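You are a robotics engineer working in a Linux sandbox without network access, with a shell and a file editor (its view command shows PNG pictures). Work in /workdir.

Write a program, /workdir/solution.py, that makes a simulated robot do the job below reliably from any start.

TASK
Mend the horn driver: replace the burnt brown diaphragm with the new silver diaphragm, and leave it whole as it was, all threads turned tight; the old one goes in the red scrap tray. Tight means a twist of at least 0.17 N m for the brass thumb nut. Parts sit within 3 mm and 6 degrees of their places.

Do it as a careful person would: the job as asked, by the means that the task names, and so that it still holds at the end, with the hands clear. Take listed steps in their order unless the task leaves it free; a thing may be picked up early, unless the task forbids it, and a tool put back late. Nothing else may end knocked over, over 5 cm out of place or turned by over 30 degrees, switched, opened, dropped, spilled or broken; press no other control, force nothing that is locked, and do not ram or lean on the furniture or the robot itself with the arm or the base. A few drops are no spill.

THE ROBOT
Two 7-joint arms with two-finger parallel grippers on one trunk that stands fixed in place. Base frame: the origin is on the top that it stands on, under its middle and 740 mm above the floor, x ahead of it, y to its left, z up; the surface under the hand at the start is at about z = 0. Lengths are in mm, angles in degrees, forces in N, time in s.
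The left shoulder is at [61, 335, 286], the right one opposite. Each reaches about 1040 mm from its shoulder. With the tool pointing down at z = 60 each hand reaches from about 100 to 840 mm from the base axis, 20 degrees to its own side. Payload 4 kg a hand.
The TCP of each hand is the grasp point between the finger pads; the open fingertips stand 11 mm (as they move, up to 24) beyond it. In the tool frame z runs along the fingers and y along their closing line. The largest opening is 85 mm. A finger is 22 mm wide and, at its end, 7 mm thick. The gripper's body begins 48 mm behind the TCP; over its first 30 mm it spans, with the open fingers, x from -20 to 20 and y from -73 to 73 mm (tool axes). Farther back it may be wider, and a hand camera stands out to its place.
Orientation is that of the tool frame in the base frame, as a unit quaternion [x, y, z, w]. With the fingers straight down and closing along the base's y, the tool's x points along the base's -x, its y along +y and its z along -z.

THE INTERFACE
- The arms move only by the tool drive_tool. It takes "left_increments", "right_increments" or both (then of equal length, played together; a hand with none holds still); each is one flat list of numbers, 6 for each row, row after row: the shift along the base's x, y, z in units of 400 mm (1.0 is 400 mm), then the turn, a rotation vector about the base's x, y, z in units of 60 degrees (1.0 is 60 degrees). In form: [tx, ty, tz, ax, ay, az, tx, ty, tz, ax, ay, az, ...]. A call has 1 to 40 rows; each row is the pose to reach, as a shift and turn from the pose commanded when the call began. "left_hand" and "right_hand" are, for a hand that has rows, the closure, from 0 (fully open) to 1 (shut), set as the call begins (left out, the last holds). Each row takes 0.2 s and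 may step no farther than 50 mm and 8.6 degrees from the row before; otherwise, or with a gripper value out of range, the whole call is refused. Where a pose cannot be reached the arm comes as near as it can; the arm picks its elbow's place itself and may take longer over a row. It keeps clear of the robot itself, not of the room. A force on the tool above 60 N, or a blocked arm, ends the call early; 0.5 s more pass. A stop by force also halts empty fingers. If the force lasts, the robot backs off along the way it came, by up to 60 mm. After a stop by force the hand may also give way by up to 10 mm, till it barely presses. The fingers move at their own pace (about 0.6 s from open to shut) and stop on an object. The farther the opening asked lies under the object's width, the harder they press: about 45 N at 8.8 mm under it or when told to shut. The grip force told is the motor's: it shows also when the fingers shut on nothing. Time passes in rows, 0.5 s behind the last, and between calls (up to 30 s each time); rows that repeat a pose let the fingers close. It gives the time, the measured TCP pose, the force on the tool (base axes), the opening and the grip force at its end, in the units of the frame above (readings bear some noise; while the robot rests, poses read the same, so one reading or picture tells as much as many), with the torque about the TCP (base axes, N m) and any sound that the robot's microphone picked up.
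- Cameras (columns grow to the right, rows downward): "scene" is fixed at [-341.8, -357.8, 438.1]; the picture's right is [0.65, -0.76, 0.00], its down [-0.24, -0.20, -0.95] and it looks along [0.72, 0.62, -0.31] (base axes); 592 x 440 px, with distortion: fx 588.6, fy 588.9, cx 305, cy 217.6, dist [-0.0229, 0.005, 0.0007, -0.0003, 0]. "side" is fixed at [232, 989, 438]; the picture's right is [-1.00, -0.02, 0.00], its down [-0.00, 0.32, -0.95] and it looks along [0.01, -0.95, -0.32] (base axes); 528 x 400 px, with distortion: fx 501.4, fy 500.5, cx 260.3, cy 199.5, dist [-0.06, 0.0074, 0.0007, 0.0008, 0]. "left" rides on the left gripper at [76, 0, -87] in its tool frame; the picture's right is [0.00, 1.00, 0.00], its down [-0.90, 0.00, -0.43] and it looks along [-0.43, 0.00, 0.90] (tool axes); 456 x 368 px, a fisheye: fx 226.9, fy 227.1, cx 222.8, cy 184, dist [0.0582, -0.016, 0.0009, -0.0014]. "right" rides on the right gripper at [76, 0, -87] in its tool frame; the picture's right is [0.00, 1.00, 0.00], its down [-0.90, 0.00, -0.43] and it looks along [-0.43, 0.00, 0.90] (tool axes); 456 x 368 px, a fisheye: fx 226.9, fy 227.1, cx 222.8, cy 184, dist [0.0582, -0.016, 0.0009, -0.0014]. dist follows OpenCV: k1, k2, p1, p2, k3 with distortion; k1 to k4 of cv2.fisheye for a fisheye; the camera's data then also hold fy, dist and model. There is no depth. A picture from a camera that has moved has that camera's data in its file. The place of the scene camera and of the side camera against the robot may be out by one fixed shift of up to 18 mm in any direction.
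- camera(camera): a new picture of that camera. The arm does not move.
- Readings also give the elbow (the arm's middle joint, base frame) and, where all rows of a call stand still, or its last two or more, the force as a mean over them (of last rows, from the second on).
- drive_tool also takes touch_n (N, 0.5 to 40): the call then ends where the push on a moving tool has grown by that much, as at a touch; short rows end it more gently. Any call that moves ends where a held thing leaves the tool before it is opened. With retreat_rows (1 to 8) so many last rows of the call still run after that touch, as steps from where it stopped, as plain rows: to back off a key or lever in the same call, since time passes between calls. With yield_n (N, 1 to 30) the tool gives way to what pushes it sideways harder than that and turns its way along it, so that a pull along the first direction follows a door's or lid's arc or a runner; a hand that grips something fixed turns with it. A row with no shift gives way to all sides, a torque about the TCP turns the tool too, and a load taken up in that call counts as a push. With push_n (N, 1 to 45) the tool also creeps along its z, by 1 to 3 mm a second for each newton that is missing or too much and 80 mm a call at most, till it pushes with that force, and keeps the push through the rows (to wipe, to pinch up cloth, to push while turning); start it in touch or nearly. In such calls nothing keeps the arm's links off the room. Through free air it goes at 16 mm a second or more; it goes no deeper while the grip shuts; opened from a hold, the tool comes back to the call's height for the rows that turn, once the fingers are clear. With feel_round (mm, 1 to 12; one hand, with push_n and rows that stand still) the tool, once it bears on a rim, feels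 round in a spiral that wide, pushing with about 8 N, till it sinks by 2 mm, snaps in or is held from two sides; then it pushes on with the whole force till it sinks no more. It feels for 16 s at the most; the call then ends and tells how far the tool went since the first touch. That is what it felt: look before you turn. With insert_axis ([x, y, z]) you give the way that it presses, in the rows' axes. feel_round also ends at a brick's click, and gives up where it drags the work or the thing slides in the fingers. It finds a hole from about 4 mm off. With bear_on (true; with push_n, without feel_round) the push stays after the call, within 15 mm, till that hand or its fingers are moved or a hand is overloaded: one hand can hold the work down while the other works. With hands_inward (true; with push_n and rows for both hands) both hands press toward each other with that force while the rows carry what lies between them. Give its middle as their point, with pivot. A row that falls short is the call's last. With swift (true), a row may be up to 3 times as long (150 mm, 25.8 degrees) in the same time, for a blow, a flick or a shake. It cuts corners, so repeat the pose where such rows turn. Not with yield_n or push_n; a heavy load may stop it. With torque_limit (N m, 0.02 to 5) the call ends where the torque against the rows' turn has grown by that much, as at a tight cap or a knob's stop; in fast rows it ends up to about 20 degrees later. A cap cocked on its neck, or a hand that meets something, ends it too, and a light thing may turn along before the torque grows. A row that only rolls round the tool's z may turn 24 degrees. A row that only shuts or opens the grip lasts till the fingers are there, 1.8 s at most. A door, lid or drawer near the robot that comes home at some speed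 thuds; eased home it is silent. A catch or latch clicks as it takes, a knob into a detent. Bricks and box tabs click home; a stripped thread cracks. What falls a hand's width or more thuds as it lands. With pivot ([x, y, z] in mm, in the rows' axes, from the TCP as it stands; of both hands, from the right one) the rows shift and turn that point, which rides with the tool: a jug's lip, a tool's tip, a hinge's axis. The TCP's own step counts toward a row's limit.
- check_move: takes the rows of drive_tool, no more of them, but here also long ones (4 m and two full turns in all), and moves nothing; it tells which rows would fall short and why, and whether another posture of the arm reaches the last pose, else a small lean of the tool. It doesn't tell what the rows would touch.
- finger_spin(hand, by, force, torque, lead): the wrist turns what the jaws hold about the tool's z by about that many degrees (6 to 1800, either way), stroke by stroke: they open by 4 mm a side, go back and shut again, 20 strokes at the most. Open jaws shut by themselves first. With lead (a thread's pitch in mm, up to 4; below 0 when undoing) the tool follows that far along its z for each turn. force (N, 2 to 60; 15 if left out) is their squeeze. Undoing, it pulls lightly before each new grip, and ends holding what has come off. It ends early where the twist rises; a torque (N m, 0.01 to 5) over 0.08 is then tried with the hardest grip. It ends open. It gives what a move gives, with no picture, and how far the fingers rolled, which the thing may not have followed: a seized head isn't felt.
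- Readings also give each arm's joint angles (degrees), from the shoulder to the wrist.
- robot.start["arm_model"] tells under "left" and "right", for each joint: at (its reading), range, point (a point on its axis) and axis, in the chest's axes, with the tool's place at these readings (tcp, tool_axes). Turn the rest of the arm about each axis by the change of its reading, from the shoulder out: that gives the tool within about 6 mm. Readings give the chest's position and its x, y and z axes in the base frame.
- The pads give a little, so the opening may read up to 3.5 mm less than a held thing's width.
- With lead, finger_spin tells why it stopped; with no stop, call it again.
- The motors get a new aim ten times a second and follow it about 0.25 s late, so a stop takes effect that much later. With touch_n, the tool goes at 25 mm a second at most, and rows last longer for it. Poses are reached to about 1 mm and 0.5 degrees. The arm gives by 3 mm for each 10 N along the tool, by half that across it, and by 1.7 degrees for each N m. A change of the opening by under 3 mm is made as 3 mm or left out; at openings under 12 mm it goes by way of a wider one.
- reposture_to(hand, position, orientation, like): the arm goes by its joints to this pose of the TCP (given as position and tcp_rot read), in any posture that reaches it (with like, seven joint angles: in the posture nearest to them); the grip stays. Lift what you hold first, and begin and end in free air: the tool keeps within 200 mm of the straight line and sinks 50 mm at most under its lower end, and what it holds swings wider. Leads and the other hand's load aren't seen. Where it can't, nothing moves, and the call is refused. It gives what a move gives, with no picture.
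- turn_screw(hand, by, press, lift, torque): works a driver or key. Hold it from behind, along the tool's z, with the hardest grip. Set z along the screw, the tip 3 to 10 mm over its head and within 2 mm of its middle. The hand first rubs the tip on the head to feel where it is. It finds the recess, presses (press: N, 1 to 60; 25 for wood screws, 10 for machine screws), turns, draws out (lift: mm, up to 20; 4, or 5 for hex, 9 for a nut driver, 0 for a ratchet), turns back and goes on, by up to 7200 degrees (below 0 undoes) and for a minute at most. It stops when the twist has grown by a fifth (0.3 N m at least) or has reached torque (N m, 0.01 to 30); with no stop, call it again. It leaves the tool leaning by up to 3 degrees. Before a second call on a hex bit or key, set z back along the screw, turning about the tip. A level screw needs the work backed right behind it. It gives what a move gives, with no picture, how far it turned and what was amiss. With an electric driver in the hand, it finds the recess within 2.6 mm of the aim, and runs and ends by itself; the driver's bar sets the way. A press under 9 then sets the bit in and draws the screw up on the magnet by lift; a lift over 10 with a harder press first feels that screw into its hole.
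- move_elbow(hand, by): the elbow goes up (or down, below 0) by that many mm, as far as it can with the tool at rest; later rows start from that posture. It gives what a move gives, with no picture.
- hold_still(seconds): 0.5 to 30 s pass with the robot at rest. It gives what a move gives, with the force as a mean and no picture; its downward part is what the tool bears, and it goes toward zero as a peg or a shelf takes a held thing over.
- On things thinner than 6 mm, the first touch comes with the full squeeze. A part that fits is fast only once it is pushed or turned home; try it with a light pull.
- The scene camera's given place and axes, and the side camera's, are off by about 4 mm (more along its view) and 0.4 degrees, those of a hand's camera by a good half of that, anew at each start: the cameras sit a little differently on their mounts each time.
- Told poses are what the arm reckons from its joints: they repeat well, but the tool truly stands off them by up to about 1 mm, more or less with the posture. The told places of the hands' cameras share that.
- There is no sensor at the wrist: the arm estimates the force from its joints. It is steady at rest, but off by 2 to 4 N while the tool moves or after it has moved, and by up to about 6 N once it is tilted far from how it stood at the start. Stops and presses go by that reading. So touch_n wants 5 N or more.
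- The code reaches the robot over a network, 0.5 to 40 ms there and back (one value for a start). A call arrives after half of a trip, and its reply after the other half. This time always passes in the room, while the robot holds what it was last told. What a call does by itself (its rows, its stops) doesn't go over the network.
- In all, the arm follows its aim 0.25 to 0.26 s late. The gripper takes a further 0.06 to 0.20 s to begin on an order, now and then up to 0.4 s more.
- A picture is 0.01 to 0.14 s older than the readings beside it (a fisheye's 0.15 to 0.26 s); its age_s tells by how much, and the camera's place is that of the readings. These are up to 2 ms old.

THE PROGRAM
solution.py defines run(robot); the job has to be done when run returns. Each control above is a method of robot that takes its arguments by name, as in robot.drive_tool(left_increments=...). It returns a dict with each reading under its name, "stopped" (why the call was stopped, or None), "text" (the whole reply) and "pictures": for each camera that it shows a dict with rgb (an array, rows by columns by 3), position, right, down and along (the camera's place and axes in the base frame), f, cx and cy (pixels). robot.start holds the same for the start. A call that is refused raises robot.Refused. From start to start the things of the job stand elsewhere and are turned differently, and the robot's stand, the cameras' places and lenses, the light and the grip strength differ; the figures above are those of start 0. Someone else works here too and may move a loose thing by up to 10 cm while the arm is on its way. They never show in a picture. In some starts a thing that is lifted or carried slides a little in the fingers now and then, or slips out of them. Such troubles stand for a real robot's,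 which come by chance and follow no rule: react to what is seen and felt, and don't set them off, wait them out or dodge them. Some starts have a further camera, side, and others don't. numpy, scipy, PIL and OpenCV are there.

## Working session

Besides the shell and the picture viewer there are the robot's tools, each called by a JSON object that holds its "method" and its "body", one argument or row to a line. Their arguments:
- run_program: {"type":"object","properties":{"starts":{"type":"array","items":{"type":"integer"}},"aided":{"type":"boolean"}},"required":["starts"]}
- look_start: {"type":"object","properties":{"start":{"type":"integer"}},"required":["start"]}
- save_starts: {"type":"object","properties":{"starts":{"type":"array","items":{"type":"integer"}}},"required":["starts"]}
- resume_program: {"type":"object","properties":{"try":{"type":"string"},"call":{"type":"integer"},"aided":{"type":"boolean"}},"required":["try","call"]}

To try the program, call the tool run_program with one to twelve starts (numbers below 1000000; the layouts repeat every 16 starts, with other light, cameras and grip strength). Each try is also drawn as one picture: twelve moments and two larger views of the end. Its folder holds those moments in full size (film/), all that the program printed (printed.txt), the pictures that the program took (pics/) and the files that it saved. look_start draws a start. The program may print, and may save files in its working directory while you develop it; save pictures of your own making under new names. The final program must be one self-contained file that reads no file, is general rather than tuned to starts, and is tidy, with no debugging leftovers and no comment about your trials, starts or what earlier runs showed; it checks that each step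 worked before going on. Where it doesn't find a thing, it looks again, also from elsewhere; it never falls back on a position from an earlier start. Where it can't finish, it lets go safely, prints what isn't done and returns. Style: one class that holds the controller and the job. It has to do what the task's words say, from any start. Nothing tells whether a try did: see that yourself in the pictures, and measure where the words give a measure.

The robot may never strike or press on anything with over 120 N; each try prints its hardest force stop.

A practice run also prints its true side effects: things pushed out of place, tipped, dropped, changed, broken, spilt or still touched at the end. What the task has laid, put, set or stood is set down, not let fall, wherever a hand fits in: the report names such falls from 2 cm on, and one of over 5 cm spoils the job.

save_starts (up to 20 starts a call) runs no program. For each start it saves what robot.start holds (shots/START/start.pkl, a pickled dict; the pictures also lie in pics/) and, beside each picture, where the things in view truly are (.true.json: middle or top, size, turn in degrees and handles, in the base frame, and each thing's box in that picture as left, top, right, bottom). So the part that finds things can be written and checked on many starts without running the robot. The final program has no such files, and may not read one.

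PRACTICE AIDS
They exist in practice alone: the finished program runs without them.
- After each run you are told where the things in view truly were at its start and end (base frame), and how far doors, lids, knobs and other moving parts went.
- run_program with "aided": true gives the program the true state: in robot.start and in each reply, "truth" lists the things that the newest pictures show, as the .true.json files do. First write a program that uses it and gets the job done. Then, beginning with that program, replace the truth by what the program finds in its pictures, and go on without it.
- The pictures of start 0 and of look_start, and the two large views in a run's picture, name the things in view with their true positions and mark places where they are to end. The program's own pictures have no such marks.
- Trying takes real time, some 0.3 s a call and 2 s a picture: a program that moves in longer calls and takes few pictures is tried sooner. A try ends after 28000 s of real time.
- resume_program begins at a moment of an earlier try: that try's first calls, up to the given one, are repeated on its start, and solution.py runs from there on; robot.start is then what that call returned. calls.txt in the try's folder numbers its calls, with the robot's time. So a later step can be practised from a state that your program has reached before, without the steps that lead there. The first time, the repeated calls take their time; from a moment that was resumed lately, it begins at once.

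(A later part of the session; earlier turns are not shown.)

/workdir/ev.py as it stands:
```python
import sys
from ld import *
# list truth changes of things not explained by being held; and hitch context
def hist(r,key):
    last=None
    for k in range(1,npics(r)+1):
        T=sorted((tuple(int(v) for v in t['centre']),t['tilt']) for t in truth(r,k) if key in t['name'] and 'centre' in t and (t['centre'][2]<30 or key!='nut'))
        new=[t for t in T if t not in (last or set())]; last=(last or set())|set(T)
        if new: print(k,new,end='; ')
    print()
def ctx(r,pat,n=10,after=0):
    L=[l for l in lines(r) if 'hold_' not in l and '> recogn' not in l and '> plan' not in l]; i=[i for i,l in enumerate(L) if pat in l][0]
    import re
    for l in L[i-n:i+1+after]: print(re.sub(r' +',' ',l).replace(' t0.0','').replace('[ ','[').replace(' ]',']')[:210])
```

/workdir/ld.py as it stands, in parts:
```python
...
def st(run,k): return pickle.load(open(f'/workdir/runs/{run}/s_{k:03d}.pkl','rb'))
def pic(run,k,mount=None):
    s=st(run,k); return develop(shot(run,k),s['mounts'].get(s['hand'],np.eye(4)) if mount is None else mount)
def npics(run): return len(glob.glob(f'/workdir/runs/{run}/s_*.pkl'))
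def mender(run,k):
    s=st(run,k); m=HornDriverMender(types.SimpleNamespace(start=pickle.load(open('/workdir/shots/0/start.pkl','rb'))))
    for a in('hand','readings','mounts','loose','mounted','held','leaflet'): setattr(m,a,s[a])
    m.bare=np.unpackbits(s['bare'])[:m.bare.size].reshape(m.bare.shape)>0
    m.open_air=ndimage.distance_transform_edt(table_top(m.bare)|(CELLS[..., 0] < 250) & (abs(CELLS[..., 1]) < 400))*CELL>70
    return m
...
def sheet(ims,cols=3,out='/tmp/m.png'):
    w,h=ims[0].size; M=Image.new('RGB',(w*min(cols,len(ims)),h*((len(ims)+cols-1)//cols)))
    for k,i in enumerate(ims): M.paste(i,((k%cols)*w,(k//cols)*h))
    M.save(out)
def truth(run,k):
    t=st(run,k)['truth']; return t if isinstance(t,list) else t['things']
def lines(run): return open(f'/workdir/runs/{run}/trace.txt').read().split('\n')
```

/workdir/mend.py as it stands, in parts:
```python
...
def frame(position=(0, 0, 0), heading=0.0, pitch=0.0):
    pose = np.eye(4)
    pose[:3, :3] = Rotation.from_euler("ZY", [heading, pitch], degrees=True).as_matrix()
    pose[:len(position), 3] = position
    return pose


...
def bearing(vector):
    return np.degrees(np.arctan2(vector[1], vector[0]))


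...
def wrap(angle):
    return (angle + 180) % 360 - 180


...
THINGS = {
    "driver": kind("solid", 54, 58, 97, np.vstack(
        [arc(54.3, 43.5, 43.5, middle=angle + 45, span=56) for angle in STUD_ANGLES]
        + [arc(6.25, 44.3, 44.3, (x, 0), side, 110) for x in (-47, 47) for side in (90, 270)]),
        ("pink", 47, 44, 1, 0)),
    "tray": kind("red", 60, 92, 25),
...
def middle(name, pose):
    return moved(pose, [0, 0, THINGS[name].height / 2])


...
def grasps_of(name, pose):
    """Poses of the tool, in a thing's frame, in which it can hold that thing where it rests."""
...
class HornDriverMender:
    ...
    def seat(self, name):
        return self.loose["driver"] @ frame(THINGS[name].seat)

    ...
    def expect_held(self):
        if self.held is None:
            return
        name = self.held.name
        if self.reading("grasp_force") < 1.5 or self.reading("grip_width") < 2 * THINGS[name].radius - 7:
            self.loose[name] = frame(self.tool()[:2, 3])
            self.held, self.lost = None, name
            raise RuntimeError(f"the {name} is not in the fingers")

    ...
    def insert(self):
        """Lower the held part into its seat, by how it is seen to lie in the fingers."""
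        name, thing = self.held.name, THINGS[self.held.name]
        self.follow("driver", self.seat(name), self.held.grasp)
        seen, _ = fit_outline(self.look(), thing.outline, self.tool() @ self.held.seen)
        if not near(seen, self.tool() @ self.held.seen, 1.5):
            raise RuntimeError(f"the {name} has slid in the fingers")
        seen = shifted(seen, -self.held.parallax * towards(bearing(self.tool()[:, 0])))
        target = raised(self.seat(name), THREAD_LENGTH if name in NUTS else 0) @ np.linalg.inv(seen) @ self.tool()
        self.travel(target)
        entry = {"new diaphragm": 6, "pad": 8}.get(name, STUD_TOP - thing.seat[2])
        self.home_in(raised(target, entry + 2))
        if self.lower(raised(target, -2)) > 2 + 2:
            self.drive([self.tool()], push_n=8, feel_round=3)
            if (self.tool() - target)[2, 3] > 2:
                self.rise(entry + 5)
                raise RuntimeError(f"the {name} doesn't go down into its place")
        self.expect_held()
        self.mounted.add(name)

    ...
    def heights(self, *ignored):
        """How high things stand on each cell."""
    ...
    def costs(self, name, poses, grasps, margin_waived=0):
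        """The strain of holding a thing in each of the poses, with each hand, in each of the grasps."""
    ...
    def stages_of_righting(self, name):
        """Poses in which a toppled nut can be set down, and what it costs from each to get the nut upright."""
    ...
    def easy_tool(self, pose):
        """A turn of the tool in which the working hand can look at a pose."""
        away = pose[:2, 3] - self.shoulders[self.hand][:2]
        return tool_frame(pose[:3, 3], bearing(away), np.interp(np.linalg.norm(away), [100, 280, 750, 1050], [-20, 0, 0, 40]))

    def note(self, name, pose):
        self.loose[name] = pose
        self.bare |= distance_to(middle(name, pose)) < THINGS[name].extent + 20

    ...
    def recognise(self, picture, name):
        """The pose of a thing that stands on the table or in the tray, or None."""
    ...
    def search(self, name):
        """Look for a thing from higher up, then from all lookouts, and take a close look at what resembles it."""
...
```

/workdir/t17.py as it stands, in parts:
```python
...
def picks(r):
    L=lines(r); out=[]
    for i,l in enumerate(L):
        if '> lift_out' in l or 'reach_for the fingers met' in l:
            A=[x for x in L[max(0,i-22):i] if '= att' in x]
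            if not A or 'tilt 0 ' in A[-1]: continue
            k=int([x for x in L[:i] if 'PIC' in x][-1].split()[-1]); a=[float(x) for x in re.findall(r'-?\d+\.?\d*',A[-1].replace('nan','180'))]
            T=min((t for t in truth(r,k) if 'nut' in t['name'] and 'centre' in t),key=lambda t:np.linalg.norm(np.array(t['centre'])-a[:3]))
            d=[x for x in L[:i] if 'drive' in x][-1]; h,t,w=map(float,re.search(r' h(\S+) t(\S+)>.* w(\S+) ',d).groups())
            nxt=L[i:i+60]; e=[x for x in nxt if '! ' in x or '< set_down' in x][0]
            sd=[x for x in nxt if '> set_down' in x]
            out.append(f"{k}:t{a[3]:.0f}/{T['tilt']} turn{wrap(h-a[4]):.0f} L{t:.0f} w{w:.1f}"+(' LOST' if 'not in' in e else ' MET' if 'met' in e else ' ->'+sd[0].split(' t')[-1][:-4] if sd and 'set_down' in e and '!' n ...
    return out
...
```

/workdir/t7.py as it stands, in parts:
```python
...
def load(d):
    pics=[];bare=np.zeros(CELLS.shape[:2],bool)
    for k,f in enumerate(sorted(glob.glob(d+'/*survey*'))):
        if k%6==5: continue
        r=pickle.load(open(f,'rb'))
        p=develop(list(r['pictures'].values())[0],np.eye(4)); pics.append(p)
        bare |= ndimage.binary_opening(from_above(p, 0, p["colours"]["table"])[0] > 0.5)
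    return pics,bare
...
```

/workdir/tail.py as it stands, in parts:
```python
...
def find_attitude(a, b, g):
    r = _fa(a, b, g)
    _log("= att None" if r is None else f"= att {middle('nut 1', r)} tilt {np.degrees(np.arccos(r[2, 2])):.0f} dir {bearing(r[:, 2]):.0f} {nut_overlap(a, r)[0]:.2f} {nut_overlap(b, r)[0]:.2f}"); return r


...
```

```bash
cd /workdir; sed -i "s/e=\[x for x in nxt if '! ' in x or '< set_down' in x\]\[0\]/e=([x for x in nxt if '! ' in x or '> release' in x]+['?'])[0]/; s/'set_down' in e and/'release' in e and/" t17.py; timeout 100 python3 t17.py 013 3 8 11 5 6 7 9 12 18 20 29; grep -n "STOP.*blocked" -B3 runs/013_start18/trace.txt | tail -5 | sed -E 's/ +/ /g' | cut -c1-200; grep "< plan" runs/013_start18/trace.txt | sed -E 's/ +/ /g; s/grasp=<[^>]*> //' | uniq | sed -n '6,20p' | cut -c1-100
```

```text
3 43:t90/73 turn180 L20 w33.8 MET | 53:t90/73 turn180 L19 w33.5 MET | 55:t90/73 turn30 L0 w23.8 ->90 | 63:t73/73 turn0 L30 w22.0 ->0 | 78:t90/92 turn59 L0 w29.5 ->90 | 84:t90/92 turn0 L30 w22.0 ->0 | 101:t180/180 turn-0 L30 w22.0 ->65 | 109:t73/73 turn-0 L30 w22.0 ->0
8 40:t90/92 turn180 L20 w22.1 ->73 | 46:t73/73 turn-179 L47 w22.1 ->0 | 60:t180/0 turn-90 L0 w22.1 X | 68:t73/72 turn150 L15 w23.6 ->73 | 74:t73/72 turn-120 L0 w30.0 ->73 | 80:t73/72 turn-180 L40 w22.1 ->0 | 102:t73/92 turn-89 L0 w16.8 LOST | 110:t90/92 turn-59 L0 w29.2 ->90 | 124:t90/92 turn-0 L30 w22.1 X | 132:t73/73 turn-0 L30 w22.1 ->0
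11 40:t73/73 turn-60 L0 w29.5 ->73 | 46:t73/73 turn0 L30 w22.0 ->0 | 69:t90/92 turn-180 L20 w22.0 ->73 | 75:t73/72 turn180 L58 w22.0 ->0 | 90:t73/72 turn-61 L0 w29.5 ->73 | 96:t73/72 turn-0 L15 w22.0 ->0
5 40:t73/72 turn1 L30 w22.1 ->0 | 65:t180/180 turn-0 L15 w22.4 ->65 | 73:t90/92 turn-0 L30 w22.1 ->0 | 88:t73/92 turn61 L9 w16.8 LOST | 96:t90/92 turn89 L0 w16.8 LOST | 104:t90/92 turn-90 L0 w25.2 ->90 | 110:t90/92 turn0 L30 w22.1 ->0
6 40:t90/92 turn-0 L32 w22.0 ->10 | 65:t90/92 turn29 L20 w23.7 ->90 | 71:t90/92 turn-0 L15 w22.0 ->73 | 77:t73/72 turn0 L30 w22.0 ->0 | 92:t90/92 turn120 L0 w29.5 ->90 | 98:t73/92 turn180 L40 w22.0 ->0
7 40:t90/92 turn0 L0 w22.1 ->73 | 54:t73/72 turn0 L30 w22.1 ->0 | 69:t90/92 turn179 L10 w22.3 ->73 | 75:t73/72 turn-179 L40 w22.1 ->0
9 40:t73/73 turn-30 L0 w22.9 ->73 | 48:t73/73 turn-1 L0 w22.1 ->73 | 54:t73/73 turn0 L15 w22.1 ->0 | 73:t180/180 turn-0 L0 w22.1 ->0 | 81:t180/180 turn0 L0 w22.1 ->0 | 89:t180/180 turn-0 L0 w22.1 ->0 | 97:t180/180 turn0 L0 w22.1 ->0 | 105:t180/180 turn0 L0 w22.1 ->0 | 113:t180/180 turn0 L0 w22.1 ->0 | 121:t180/180 turn30 L0 w22.1 ->0 | 129:t180/180 turn-0 L15 w22.1 ->65 | 137:t73/73 turn0 L15 w22.1 ->0 | 160:t180/180 turn-0 L0 w22.1 ->0 | 166:t180/180 turn-0 L15 w22.1 ->65 | 174:t73/72 turn-0 L15 w22.1 ->0
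12 40:t73/72 turn-1 L15 w22.1 ->0 | 47:t180/0 turn0 L0 w22.1 X | 63:t73/73 turn-0 L15 w22.1 ->0 | 78:t180/180 turn-0 L30 w22.1 ->65 | 86:t73/72 turn-0 L30 w22.3 ->0
18 40:t90/92 turn-179 L53 w22.0 ->0 | 55:t180/180 turn-0 L15 w22.0 ->65 | 71:t73/73 turn-0 L30 w22.0 X | 79:t180/180 turn0 L30 w22.4 X | 87:t73/72 turn180 L58 w22.0 X | 98:t180/180 turn0 L30 w22.4 MET | 104:t73/72 turn-30 L0 w23.2 ->73 | 110:t73/72 turn-0 L15 w22.0 ->0 | 125:t180/180 turn30 L0 w22.0 ->0 | 131:t180/180 turn0 L15 w22.4 LOST | 143:t180/180 turn-0 L30 w22.4 ->65 | 151:t73/73 turn-0 L30 w22.0 ->0
20 43:t73/121 turn-150 L0 w22.9 ->73 | 51:t73/73 turn-89 L0 w25.3 ->73 | 57:t90/92 turn-0 L30 w22.0 ->0 | 80:t73/72 turn91 L20 w26.4 ->73 | 86:t90/92 turn-1 L30 w22.0 ->0
29 51:t90/92 turn1 L47 w22.0 ->0 | 68:t180/180 turn0 L15 w34.1 MET | 70:t180/180 turn-30 L0 w34.1 MET | 72:t180/180 turn30 L1 w34.1 MET | 74:t180/180 turn60 L1 w34.1 MET | 76:t180/180 turn0 L15 w25.3 ->65 | 84:t73/73 turn-0 L15 w25.3 ->0
--
1221-#605 1296s move_ <459.4 78.7 65.8 h-36.5 t0.1> F[-0.1 -0.8 -1.8] Tz0.06 w22.0 g19.9 J[ 22 40 -15 100 -166 -42 172] {'by': 200}
1222-#606 1298s drive <508.8 136.5 72.6 h-67.2 t0.1> F[ 0.5 -1.3 -1.6] Tz0.13 w22.0 g20.0 J[ -12 62 -69 94 -118 -70 175] 
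1223-#607 1299s move_ <508.5 136.5 72.7 h-67.2 t0.1> F[ 0.6 -1.2 -1.4] Tz0.15 w22.0 g19.9 J[ -12 62 -69 94 -118 -70 175] {'by': 200}
1224:#608 1300s drive <508.1 138.5 73.5 h-69.1 t0.3> F[ 1.2 -0.6 0.9] Tz0.03 w22.0 g20.3 J[ -14 65 -73 95 -115 -73 175] STOP stopped in row 2 (left hand): the arm was blocked; the commanded pose is no
 < plan {hand=left goal=<322.5 -12.5 0.0 h90.0 t0.0> direct=False}
 < plan {hand=left goal=<322.5 -107.5 0.0 h90.0 t0.0> direct=True}
 < plan {hand=left goal=<427.6 -216.4 20.0 h150.0 t65.0> direct=False}
 < plan {hand=right goal=<625.0 -145.0 0.0 h30.0 t0.0> direct=False}
 < plan {hand=right goal=<620.0 -140.0 0.0 h30.0 t0.0> direct=False}
 < plan {hand=right goal=<522.6 -226.4 20.0 h150.0 t65.0> direct=False}
 < plan {hand=left goal=<322.5 -10.0 0.0 h120.0 t0.0> direct=False}
 < plan {hand=left goal=<360.0 -42.8 20.0 h90.0 t65.0> direct=False}
 < plan {hand=left goal=<307.6 -98.9 20.0 h150.0 t65.0> direct=False}
 < plan {hand=left goal=<306.8 -98.4 6.5 h-30.0 t73.0> direct=False}
 < plan {hand=left goal=<447.5 -230.0 0.0 h-30.0 t0.0> direct=False}
 < plan {hand=left goal=<322.5 -107.5 0.0 h-30.0 t0.0> direct=True}
 < plan {hand=left goal=<540.0 110.0 24.0 h60.0 t0.0> direct=False}
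 < plan {hand=left goal=<407.6 -163.9 20.0 h150.0 t65.0> direct=False}
 < plan {hand=left goal=<322.5 -90.3 20.0 h90.0 t65.0> direct=False}
```

```bash
cd /workdir; cat > t18.py <<'E'
from ev import *
import re,os
for d in sorted(glob.glob('runs/01[1-9]*/trace.txt'))+sorted(glob.glob('runs/02*/trace.txt')):
    r=d.split('/')[1]
    if len(sys.argv)>1 and not r.startswith(sys.argv[1]): continue
    L=lines(r); n=sum('> lift_out' in l for l in L); last=-9; out=[]
    for i,l in enumerate(L):
        if ('not in the fingers' in l or 'has slid' in l):
            if i-last>1:
                j=max(k for k in range(i) if '> lift_out' in L[k]); D=[x for x in L[j:i] if 'drive' in x or 'move_' in x]
                g=lambda x:re.search(r'(\d+)s \w+ <(\S+) (\S+) (\S+)',x).groups()
                a,b=g(D[0]),g(D[-1]); out.append(f"{L[j].split('(')[1].split(',')[0]} in {l.split()[1]} lift#{sum('> lift_out' in x for x in L[:i])} +{int(b[0])-int(a[0])}s from {a[1:]} at {b[1:]} {'slid' if 'slid' in l else ''} {D[-1].split('STOP')[-1][28:70] if 'STOP' in D[-1] else ''}".replace("'",''))
            last=i
    if out: print(r,n,'lifts'); print('   '+'\n   '.join(out))
E
timeout 100 python3 t18.py; cat > t13.py <<'E'
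from ev import *
r='013_start0'; m=mender(r,38); a,b=pic(r,37),pic(r,38); P=m.recognise(a,'nut 1'); A=find_attitude(a,b,frame(P[:3,3],bearing(m.easy_tool(P)[:,0]))); m.note('nut 1',A); print(m.hand,middle('nut 1',A),A[2,2])
G=grasps_of('nut 1',A)
for w in (0,5,15): c=m.costs('nut 1',[A],G,w); print(w,np.isfinite(c).sum(),c.min())
pl,on=m.stages_of_righting('nut 1'); print(on.reshape(6,-1).min(1))
sheet([Image.fromarray(a['rgb']),Image.fromarray(np.clip(m.heights(),0,255).astype(np.uint8)[60:244,200:428][::-1,::-1]).resize((456,368)).convert('RGB'),Image.open('runs/013_start0/pics/000_scene.png').convert('RGB').resize((456,368))])
E
timeout 100 python3 t13.py
```

```text
011_start4 7 lifts
   nut 2 in lower lift#2 +38s from (232.7, 173.7, 128.9) at (174.5, 242.7, 76.5)  nd): the held thing left the tool; the com
012_start21 10 lifts
   ring in sight lift#9 +3s from (403.0, -134.6, 32.4) at (352.7, -42.8, 79.5)  nd): the held thing left the tool; the com
012_start4 12 lifts
   nut 1 in sight lift#12 +1s from (304.9, 24.4, 49.0) at (298.4, 26.2, 80.8)  ): the held thing left the tool; the comma
013_start18 17 lifts
   nut 1 in set_down lift#14 +15s from (543.6, 108.1, 38.4) at (335.1, -133.4, 117.5)  ): the held thing left the tool; the comma
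013_start5 12 lifts
   nut 1 in lift_out lift#8 +0s from (152.1, 57.3, 35.0) at (152.1, 57.3, 35.0)  
   nut 1 in lift_out lift#9 +0s from (321.0, 31.4, 36.9) at (321.0, 31.4, 36.9)  
013_start8 16 lifts
   nut 1 in lift_out lift#5 +0s from (394.0, -10.2, 49.1) at (394.0, -10.2, 49.1)  ): the held thing left the tool; the comma
   nut 1 in lift_out lift#10 +0s from (498.7, 52.8, 49.2) at (498.7, 52.8, 49.2)  ): the held thing left the tool; the comma
   nut 1 in lift_out lift#12 +0s from (389.1, -126.4, 35.5) at (389.1, -126.4, 35.5)  
right [86.67 53.06 11.5 ] -1.0
0 0 inf
5 0 inf
15 0 inf
[ 0.    1.5   5.66  6.55  8.05 13.66]
```

View /tmp/m.png

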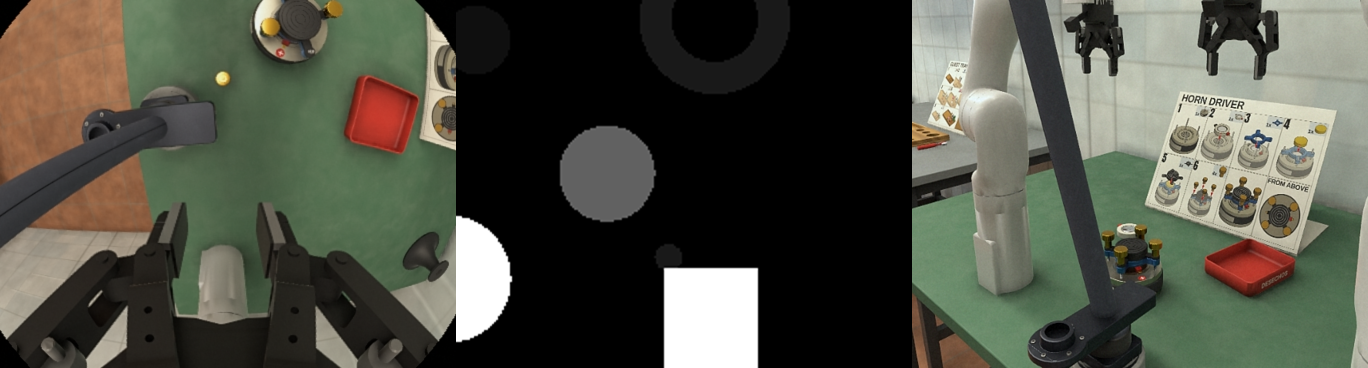

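```bash
cd /workdir; cat > t19.py <<'E'
from ev import *
import re
D={'loose':[],'tight':[]}
for s in (3,8,11,5,6,9,12,18,20):
    r=f'013_start{s}'; L=lines(r); I=[i for i,l in enumerate(L) if '> hard_twist' in l]
    o=[]
    for n,i in enumerate(I):
        v=[[float(x) for x in re.search(r' h(\S+) t.*Tz(\S+) w\S+ g(\S+)',L[i+j]).groups()] for j in (1,2,3)]
        D['loose' if n<3 else 'tight'].append((v[1][1]-v[0][1],v[1][1]-v[2][1],wrap(v[0][0]-v[1][0])))
    ys=[]
    for k in range(int([l for l in L[:I[0]] if 'PIC' in l][-1].split()[-1]),npics(r)+1):
        m=st(r,k); seat=m['loose']['driver']@frame(THINGS['nut 1'].seat)
        T=[t for t in truth(r,k) if 'nut' in t['name'] and np.linalg.norm(np.array(t['centre'][:2])-seat[:2,3])<5]
        if T and (not ys or ys[-1]!=T[0]['yaw']): ys.append(T[0]['yaw'])
    print(s,'grip',v[1][2],ys,[re.search(r'rolled: (\d+)',l)[1] for l in L[I[0]-40:] if 'finge' in l and 'rolled' in l])
for k,v in D.items(): print(k,len(v),np.mean(v,0),np.std(v,0))
print(T[0])
# mast mount
def ray_fish(p,u):
    x=cv2.fisheye.undistortPoints(np.array([[u]],float),np.array([[p['f'],0,p['cx']],[0,p['fy'],p['cy']],[0,0,1]]),np.array(p['dist'][:4]))[0,0]; return p['pose'][:3,3],p['pose'][:3,:3]@[*x,1]
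def ray_pin(p,u): return np.array(p['position']),np.array(p['right'])*(u[0]-p['cx'])/p['f']+np.array(p['down'])*(u[1]-p['cy'])/p['f']+p['along']
a=pic('013_start0',37); sc=json.load(open('runs/013_start0/pics/000_scene.json'))
for u,v in (((214,103),((1144-912)*592/456,286*440/368)),((216,139),((1156-912)*592/456,296*440/368))):
    (o1,d1),(o2,d2)=ray_fish(a,u),ray_pin(sc,v); t=np.linalg.lstsq(np.c_[d1,-d2],o2-o1,rcond=None)[0]; print(o1+t[0]*d1,o2+t[1]*d2)
for u in((168,86),(168,150),(195,118)):
    o,d=ray_fish(a,u); print(o-d*o[2]/d[2])
sheet([Image.open(f'shots/{n}/pics/'+[x for x in __import__('os').listdir(f'shots/{n}/pics') if x.endswith('side.png')][0]).convert('RGB') for n in (0,)])
E
timeout 100 python3 t19.py
```

```text
3 grip 39.7 [104.0, 55.0, -95.0, -163.0] ['950', '150', '92']
8 grip 50.7 [37.0, -10.0, -161.0, 50.0, 39.0, 36.0] ['900', '150', '150', '2']
11 grip 49.5 [146.0, 98.0, -52.0, 158.0, 79.0, 77.0] ['880', '150', '150', '70']
5 grip 41.4 [77.0, 29.0, -121.0, 140.0, 137.0] ['950', '150', '92']
6 grip 52.4 [89.0, 41.0, -109.0, 101.0, 39.0, 38.0] ['910', '150', '150', '75']
9 grip 52.6 [103.0, 55.0, -95.0, 115.0, 104.0, 101.0] ['900', '150', '150', '17']
12 grip 48.0 [148.0, 100.0, -50.0, -163.0] ['910', '150', '114']
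18 grip 50.0 [-142.0, 170.0, 19.0, -102.0, -104.0] ['900', '150', '114']
20 grip 40.5 [128.0, 80.0, -70.0, -161.0] ['950', '150', '92']
loose 27 [-0.01  0.   15.93] [0.1  0.07 0.18]
tight 54 [ 0.31  0.31 15.36] [0.13 0.08 0.27]
{'name': 'brass thumb nut', 'centre': [267.0, 88.0, 83.0], 'size': [22.0, 22.0, 25.0], 'yaw': -161.0, 'tilt': 0, 'foot_top_z': [71.0, 96.0]}
[ 74.79  23.34 109.47] [ 84.6   12.52 110.  ]
[ 73.85 -20.01 113.27] [ 72.87 -19.01 113.06]
[-3.76 49.24  0.  ]
[-19.26 -61.57   0.  ]
[35.63 -9.22  0.  ]
```

View /tmp/m.png

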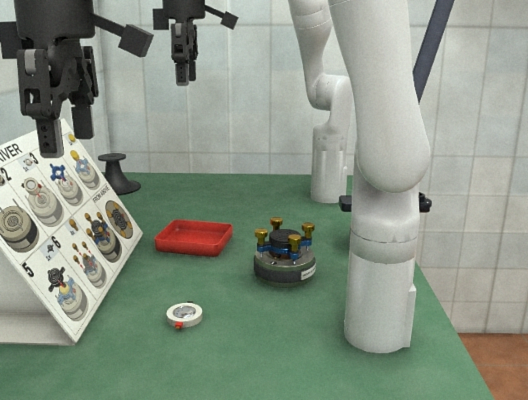

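```bash
cd /workdir; python3 - <<'E'
from ev import *
import re
a=[];b=[];c=[]
for s in (3,8,11,5,6,9):
    L=[l for l in lines(f'013_start{s}') if ' Tz' in l]; tz=lambda l:float(re.search(r'Tz(\S+)',l)[1])
    for x,y in zip(L,L[1:]):
        if 'hold_' in y and 'drive' in x: a.append(tz(y)-tz(x))
        if 'hold_' in y and 'hold_' in x: b.append(tz(y)-tz(x))
    print(s,np.std([tz(l) for l in L if 'hold_' in l]).round(3),np.std([tz(l) for l in L if 'drive' in l and 'STOP' not in l]).round(3),np.mean([tz(l) for l in L if 'hold_' in l]).round(3))
print(len(a),np.std(a),len(b),np.std(b))
print(st('013_start3',50)['readings']['text'][:420])
E
```

```text
3 0.087 0.114 -0.087
8 0.098 0.099 0.09
11 0.158 0.162 0.16
5 0.187 0.203 0.014
6 0.103 0.106 -0.031
9 0.1 0.118 -0.033
760 0.012586294925219189 6 0.009428090415820633
time_s: 590.5
left_position: [378.2, 274.3, 632.0]
left_tcp_rot: [0.962, -0.085, 0.258, 0.021]
left_wrist_force: [0.7, -1.1, -1.2]
left_mean force: [0.59, -1.07, -1.13]
left_torque: [0.05, -0.16, -0.23]
left_grip_width: 33.8
left_grasp_force: 0.0
left_joint angles: [19.3, -10.4, 5.8, 60.8, 2.9, 99.6, -2.0]
left_elbow: [-8.9, 359.9, 700.1]
right_position: [365.2, 93.6, 156.2]
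right_tcp_rot: [0.256, 0.967, -0.001, -0.0
```

```bash
cd /workdir; cat > t20.py <<'E'
from ev import *
import re
W={}
for pre in sys.argv[1:]:
  o=[]
  for d in sorted(glob.glob(f'runs/{pre}*/trace.txt')):
    r=d.split('/')[1]; L=lines(r); J=np.array([[int(x) for x in re.search(r'J\[(.*?)\]',l)[1].split()] for l in L[8:] if ' J[' in l])
    o.append(f"{r[9:]}:J3 {abs(J[:,2]).max()} J5 {abs(J[:,4]).max()} J6 {J[:,5].min()} J7 {abs(J[:,6]).max()}")
    for i,l in enumerate(L):
        if '> lift_out' in l and 'nut' not in l: W.setdefault(l.split('(')[1].split(',')[0],[]).append(float(re.search(r' w(\S+) ',L[i+1])[1]))
  print(' | '.join(o))
print({k:(min(v),max(v)) for k,v in W.items()})
E
python3 t20.py 012 013; python3 - <<'E'
from ev import *
ctx('013_start7','PIC 82',14,0); hist('013_start7','nut')
E
```

```text
1:J3 62 J5 89 J6 -52 J7 172 | 15:J3 41 J5 36 J6 30 J7 163 | 16:J3 69 J5 53 J6 16 J7 172 | 2:J3 50 J5 42 J6 24 J7 171 | 21:J3 87 J5 52 J6 13 J7 176 | 22:J3 64 J5 51 J6 22 J7 171 | 23:J3 78 J5 52 J6 14 J7 176 | 25:J3 41 J5 46 J6 -50 J7 168 | 26:J3 59 J5 47 J6 22 J7 171 | 28:J3 61 J5 54 J6 -6 J7 171 | 30:J3 41 J5 33 J6 -35 J7 168 | 4:J3 60 J5 49 J6 15 J7 168
0:J3 66 J5 51 J6 19 J7 170 | 11:J3 32 J5 27 J6 -65 J7 161 | 12:J3 53 J5 46 J6 -76 J7 174 | 18:J3 73 J5 173 J6 -91 J7 175 | 20:J3 83 J5 111 J6 -40 J7 176 | 29:J3 55 J5 53 J6 -65 J7 169 | 3:J3 85 J5 55 J6 -75 J7 175 | 5:J3 102 J5 82 J6 -75 J7 176 | 6:J3 67 J5 87 J6 -44 J7 171 | 7:J3 78 J5 72 J6 -25 J7 176 | 8:J3 50 J5 84 J6 -46 J7 164 | 9:J3 40 J5 34 J6 -70 J7 163
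{'cover': (58.7, 58.9), 'ring': (58.7, 58.9), 'old diaphragm': (55.7, 56.2), 'new diaphragm': (55.5, 56.2)}
< sight pic
> reach_for (nut 1, fn)
 < plan {hand=left grasp=<-0.0 0.0 38.8 h150.0> goal=<432.5 -55.0 0.0 h150.0> direct=True}
 > sight (nut 1, <205.2 25.8 38.8 h-90.5>)
 #387 898s drive <205.5 101.7 97.8 h-90.2 t0.5> F[0.8 1.1 -0.7] Tz-0.05 w31.9 g0.0 J[53 18 -4 135 2 27 31] 
 #389 PIC 80
 = fit <205.2 25.8 0.0 h0.0> -> (<205.4 25.9 0.0 h7.5>, 0.91)
 < recognise <205.4 25.9 0.0 h7.5>
 #390 901s drive <206.4 47.2 75.8 h-90.6 t0.1> F[-2. -0.1 0.2] Tz-0.21 w31.9 g0.1 J[61 25 -2 128 2 26 26] 
 #392 PIC 81
 = att [205.4 25.9 12.5] tilt 0 dir -0 0.91 0.97
 < sight pic
 #393 904s drive <205.0 26.0 64.4 h-90.6 t0.5> F[-1.2 -0.2 -2.] Tz-0.16 w31.9 g0.0 J[63 28 -2 125 2 27 24] 
 #394 905s drive <205.1 26.0 64.4 h-90.6 t0.6> F[-1.5 -0.3 -1.6] Tz-0.11 w35.3 g0.0 J[62 28 -3 125 2 26 25] {'left_hand': 0.6}
 #396 PIC 82
28 [((380, 4, 13), 0)]; 33 [((381, 5, 13), 1)]; 34 [((198, 78, 11), 92)]; 41 [((197, 76, 11), 92)]; 43 [((484, -68, 10), 72)]; 55 [((483, -69, 10), 72)]; 57 [((395, 331, 13), 0)]; 62 [((395, 330, 13), 1)]; 63 [((411, 133, 11), 92)]; 72 [((500, -75, 10), 72)]; 78 [((206, 26, 13), 0)]; 83 [((205, 26, 13), 1)]; 
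```

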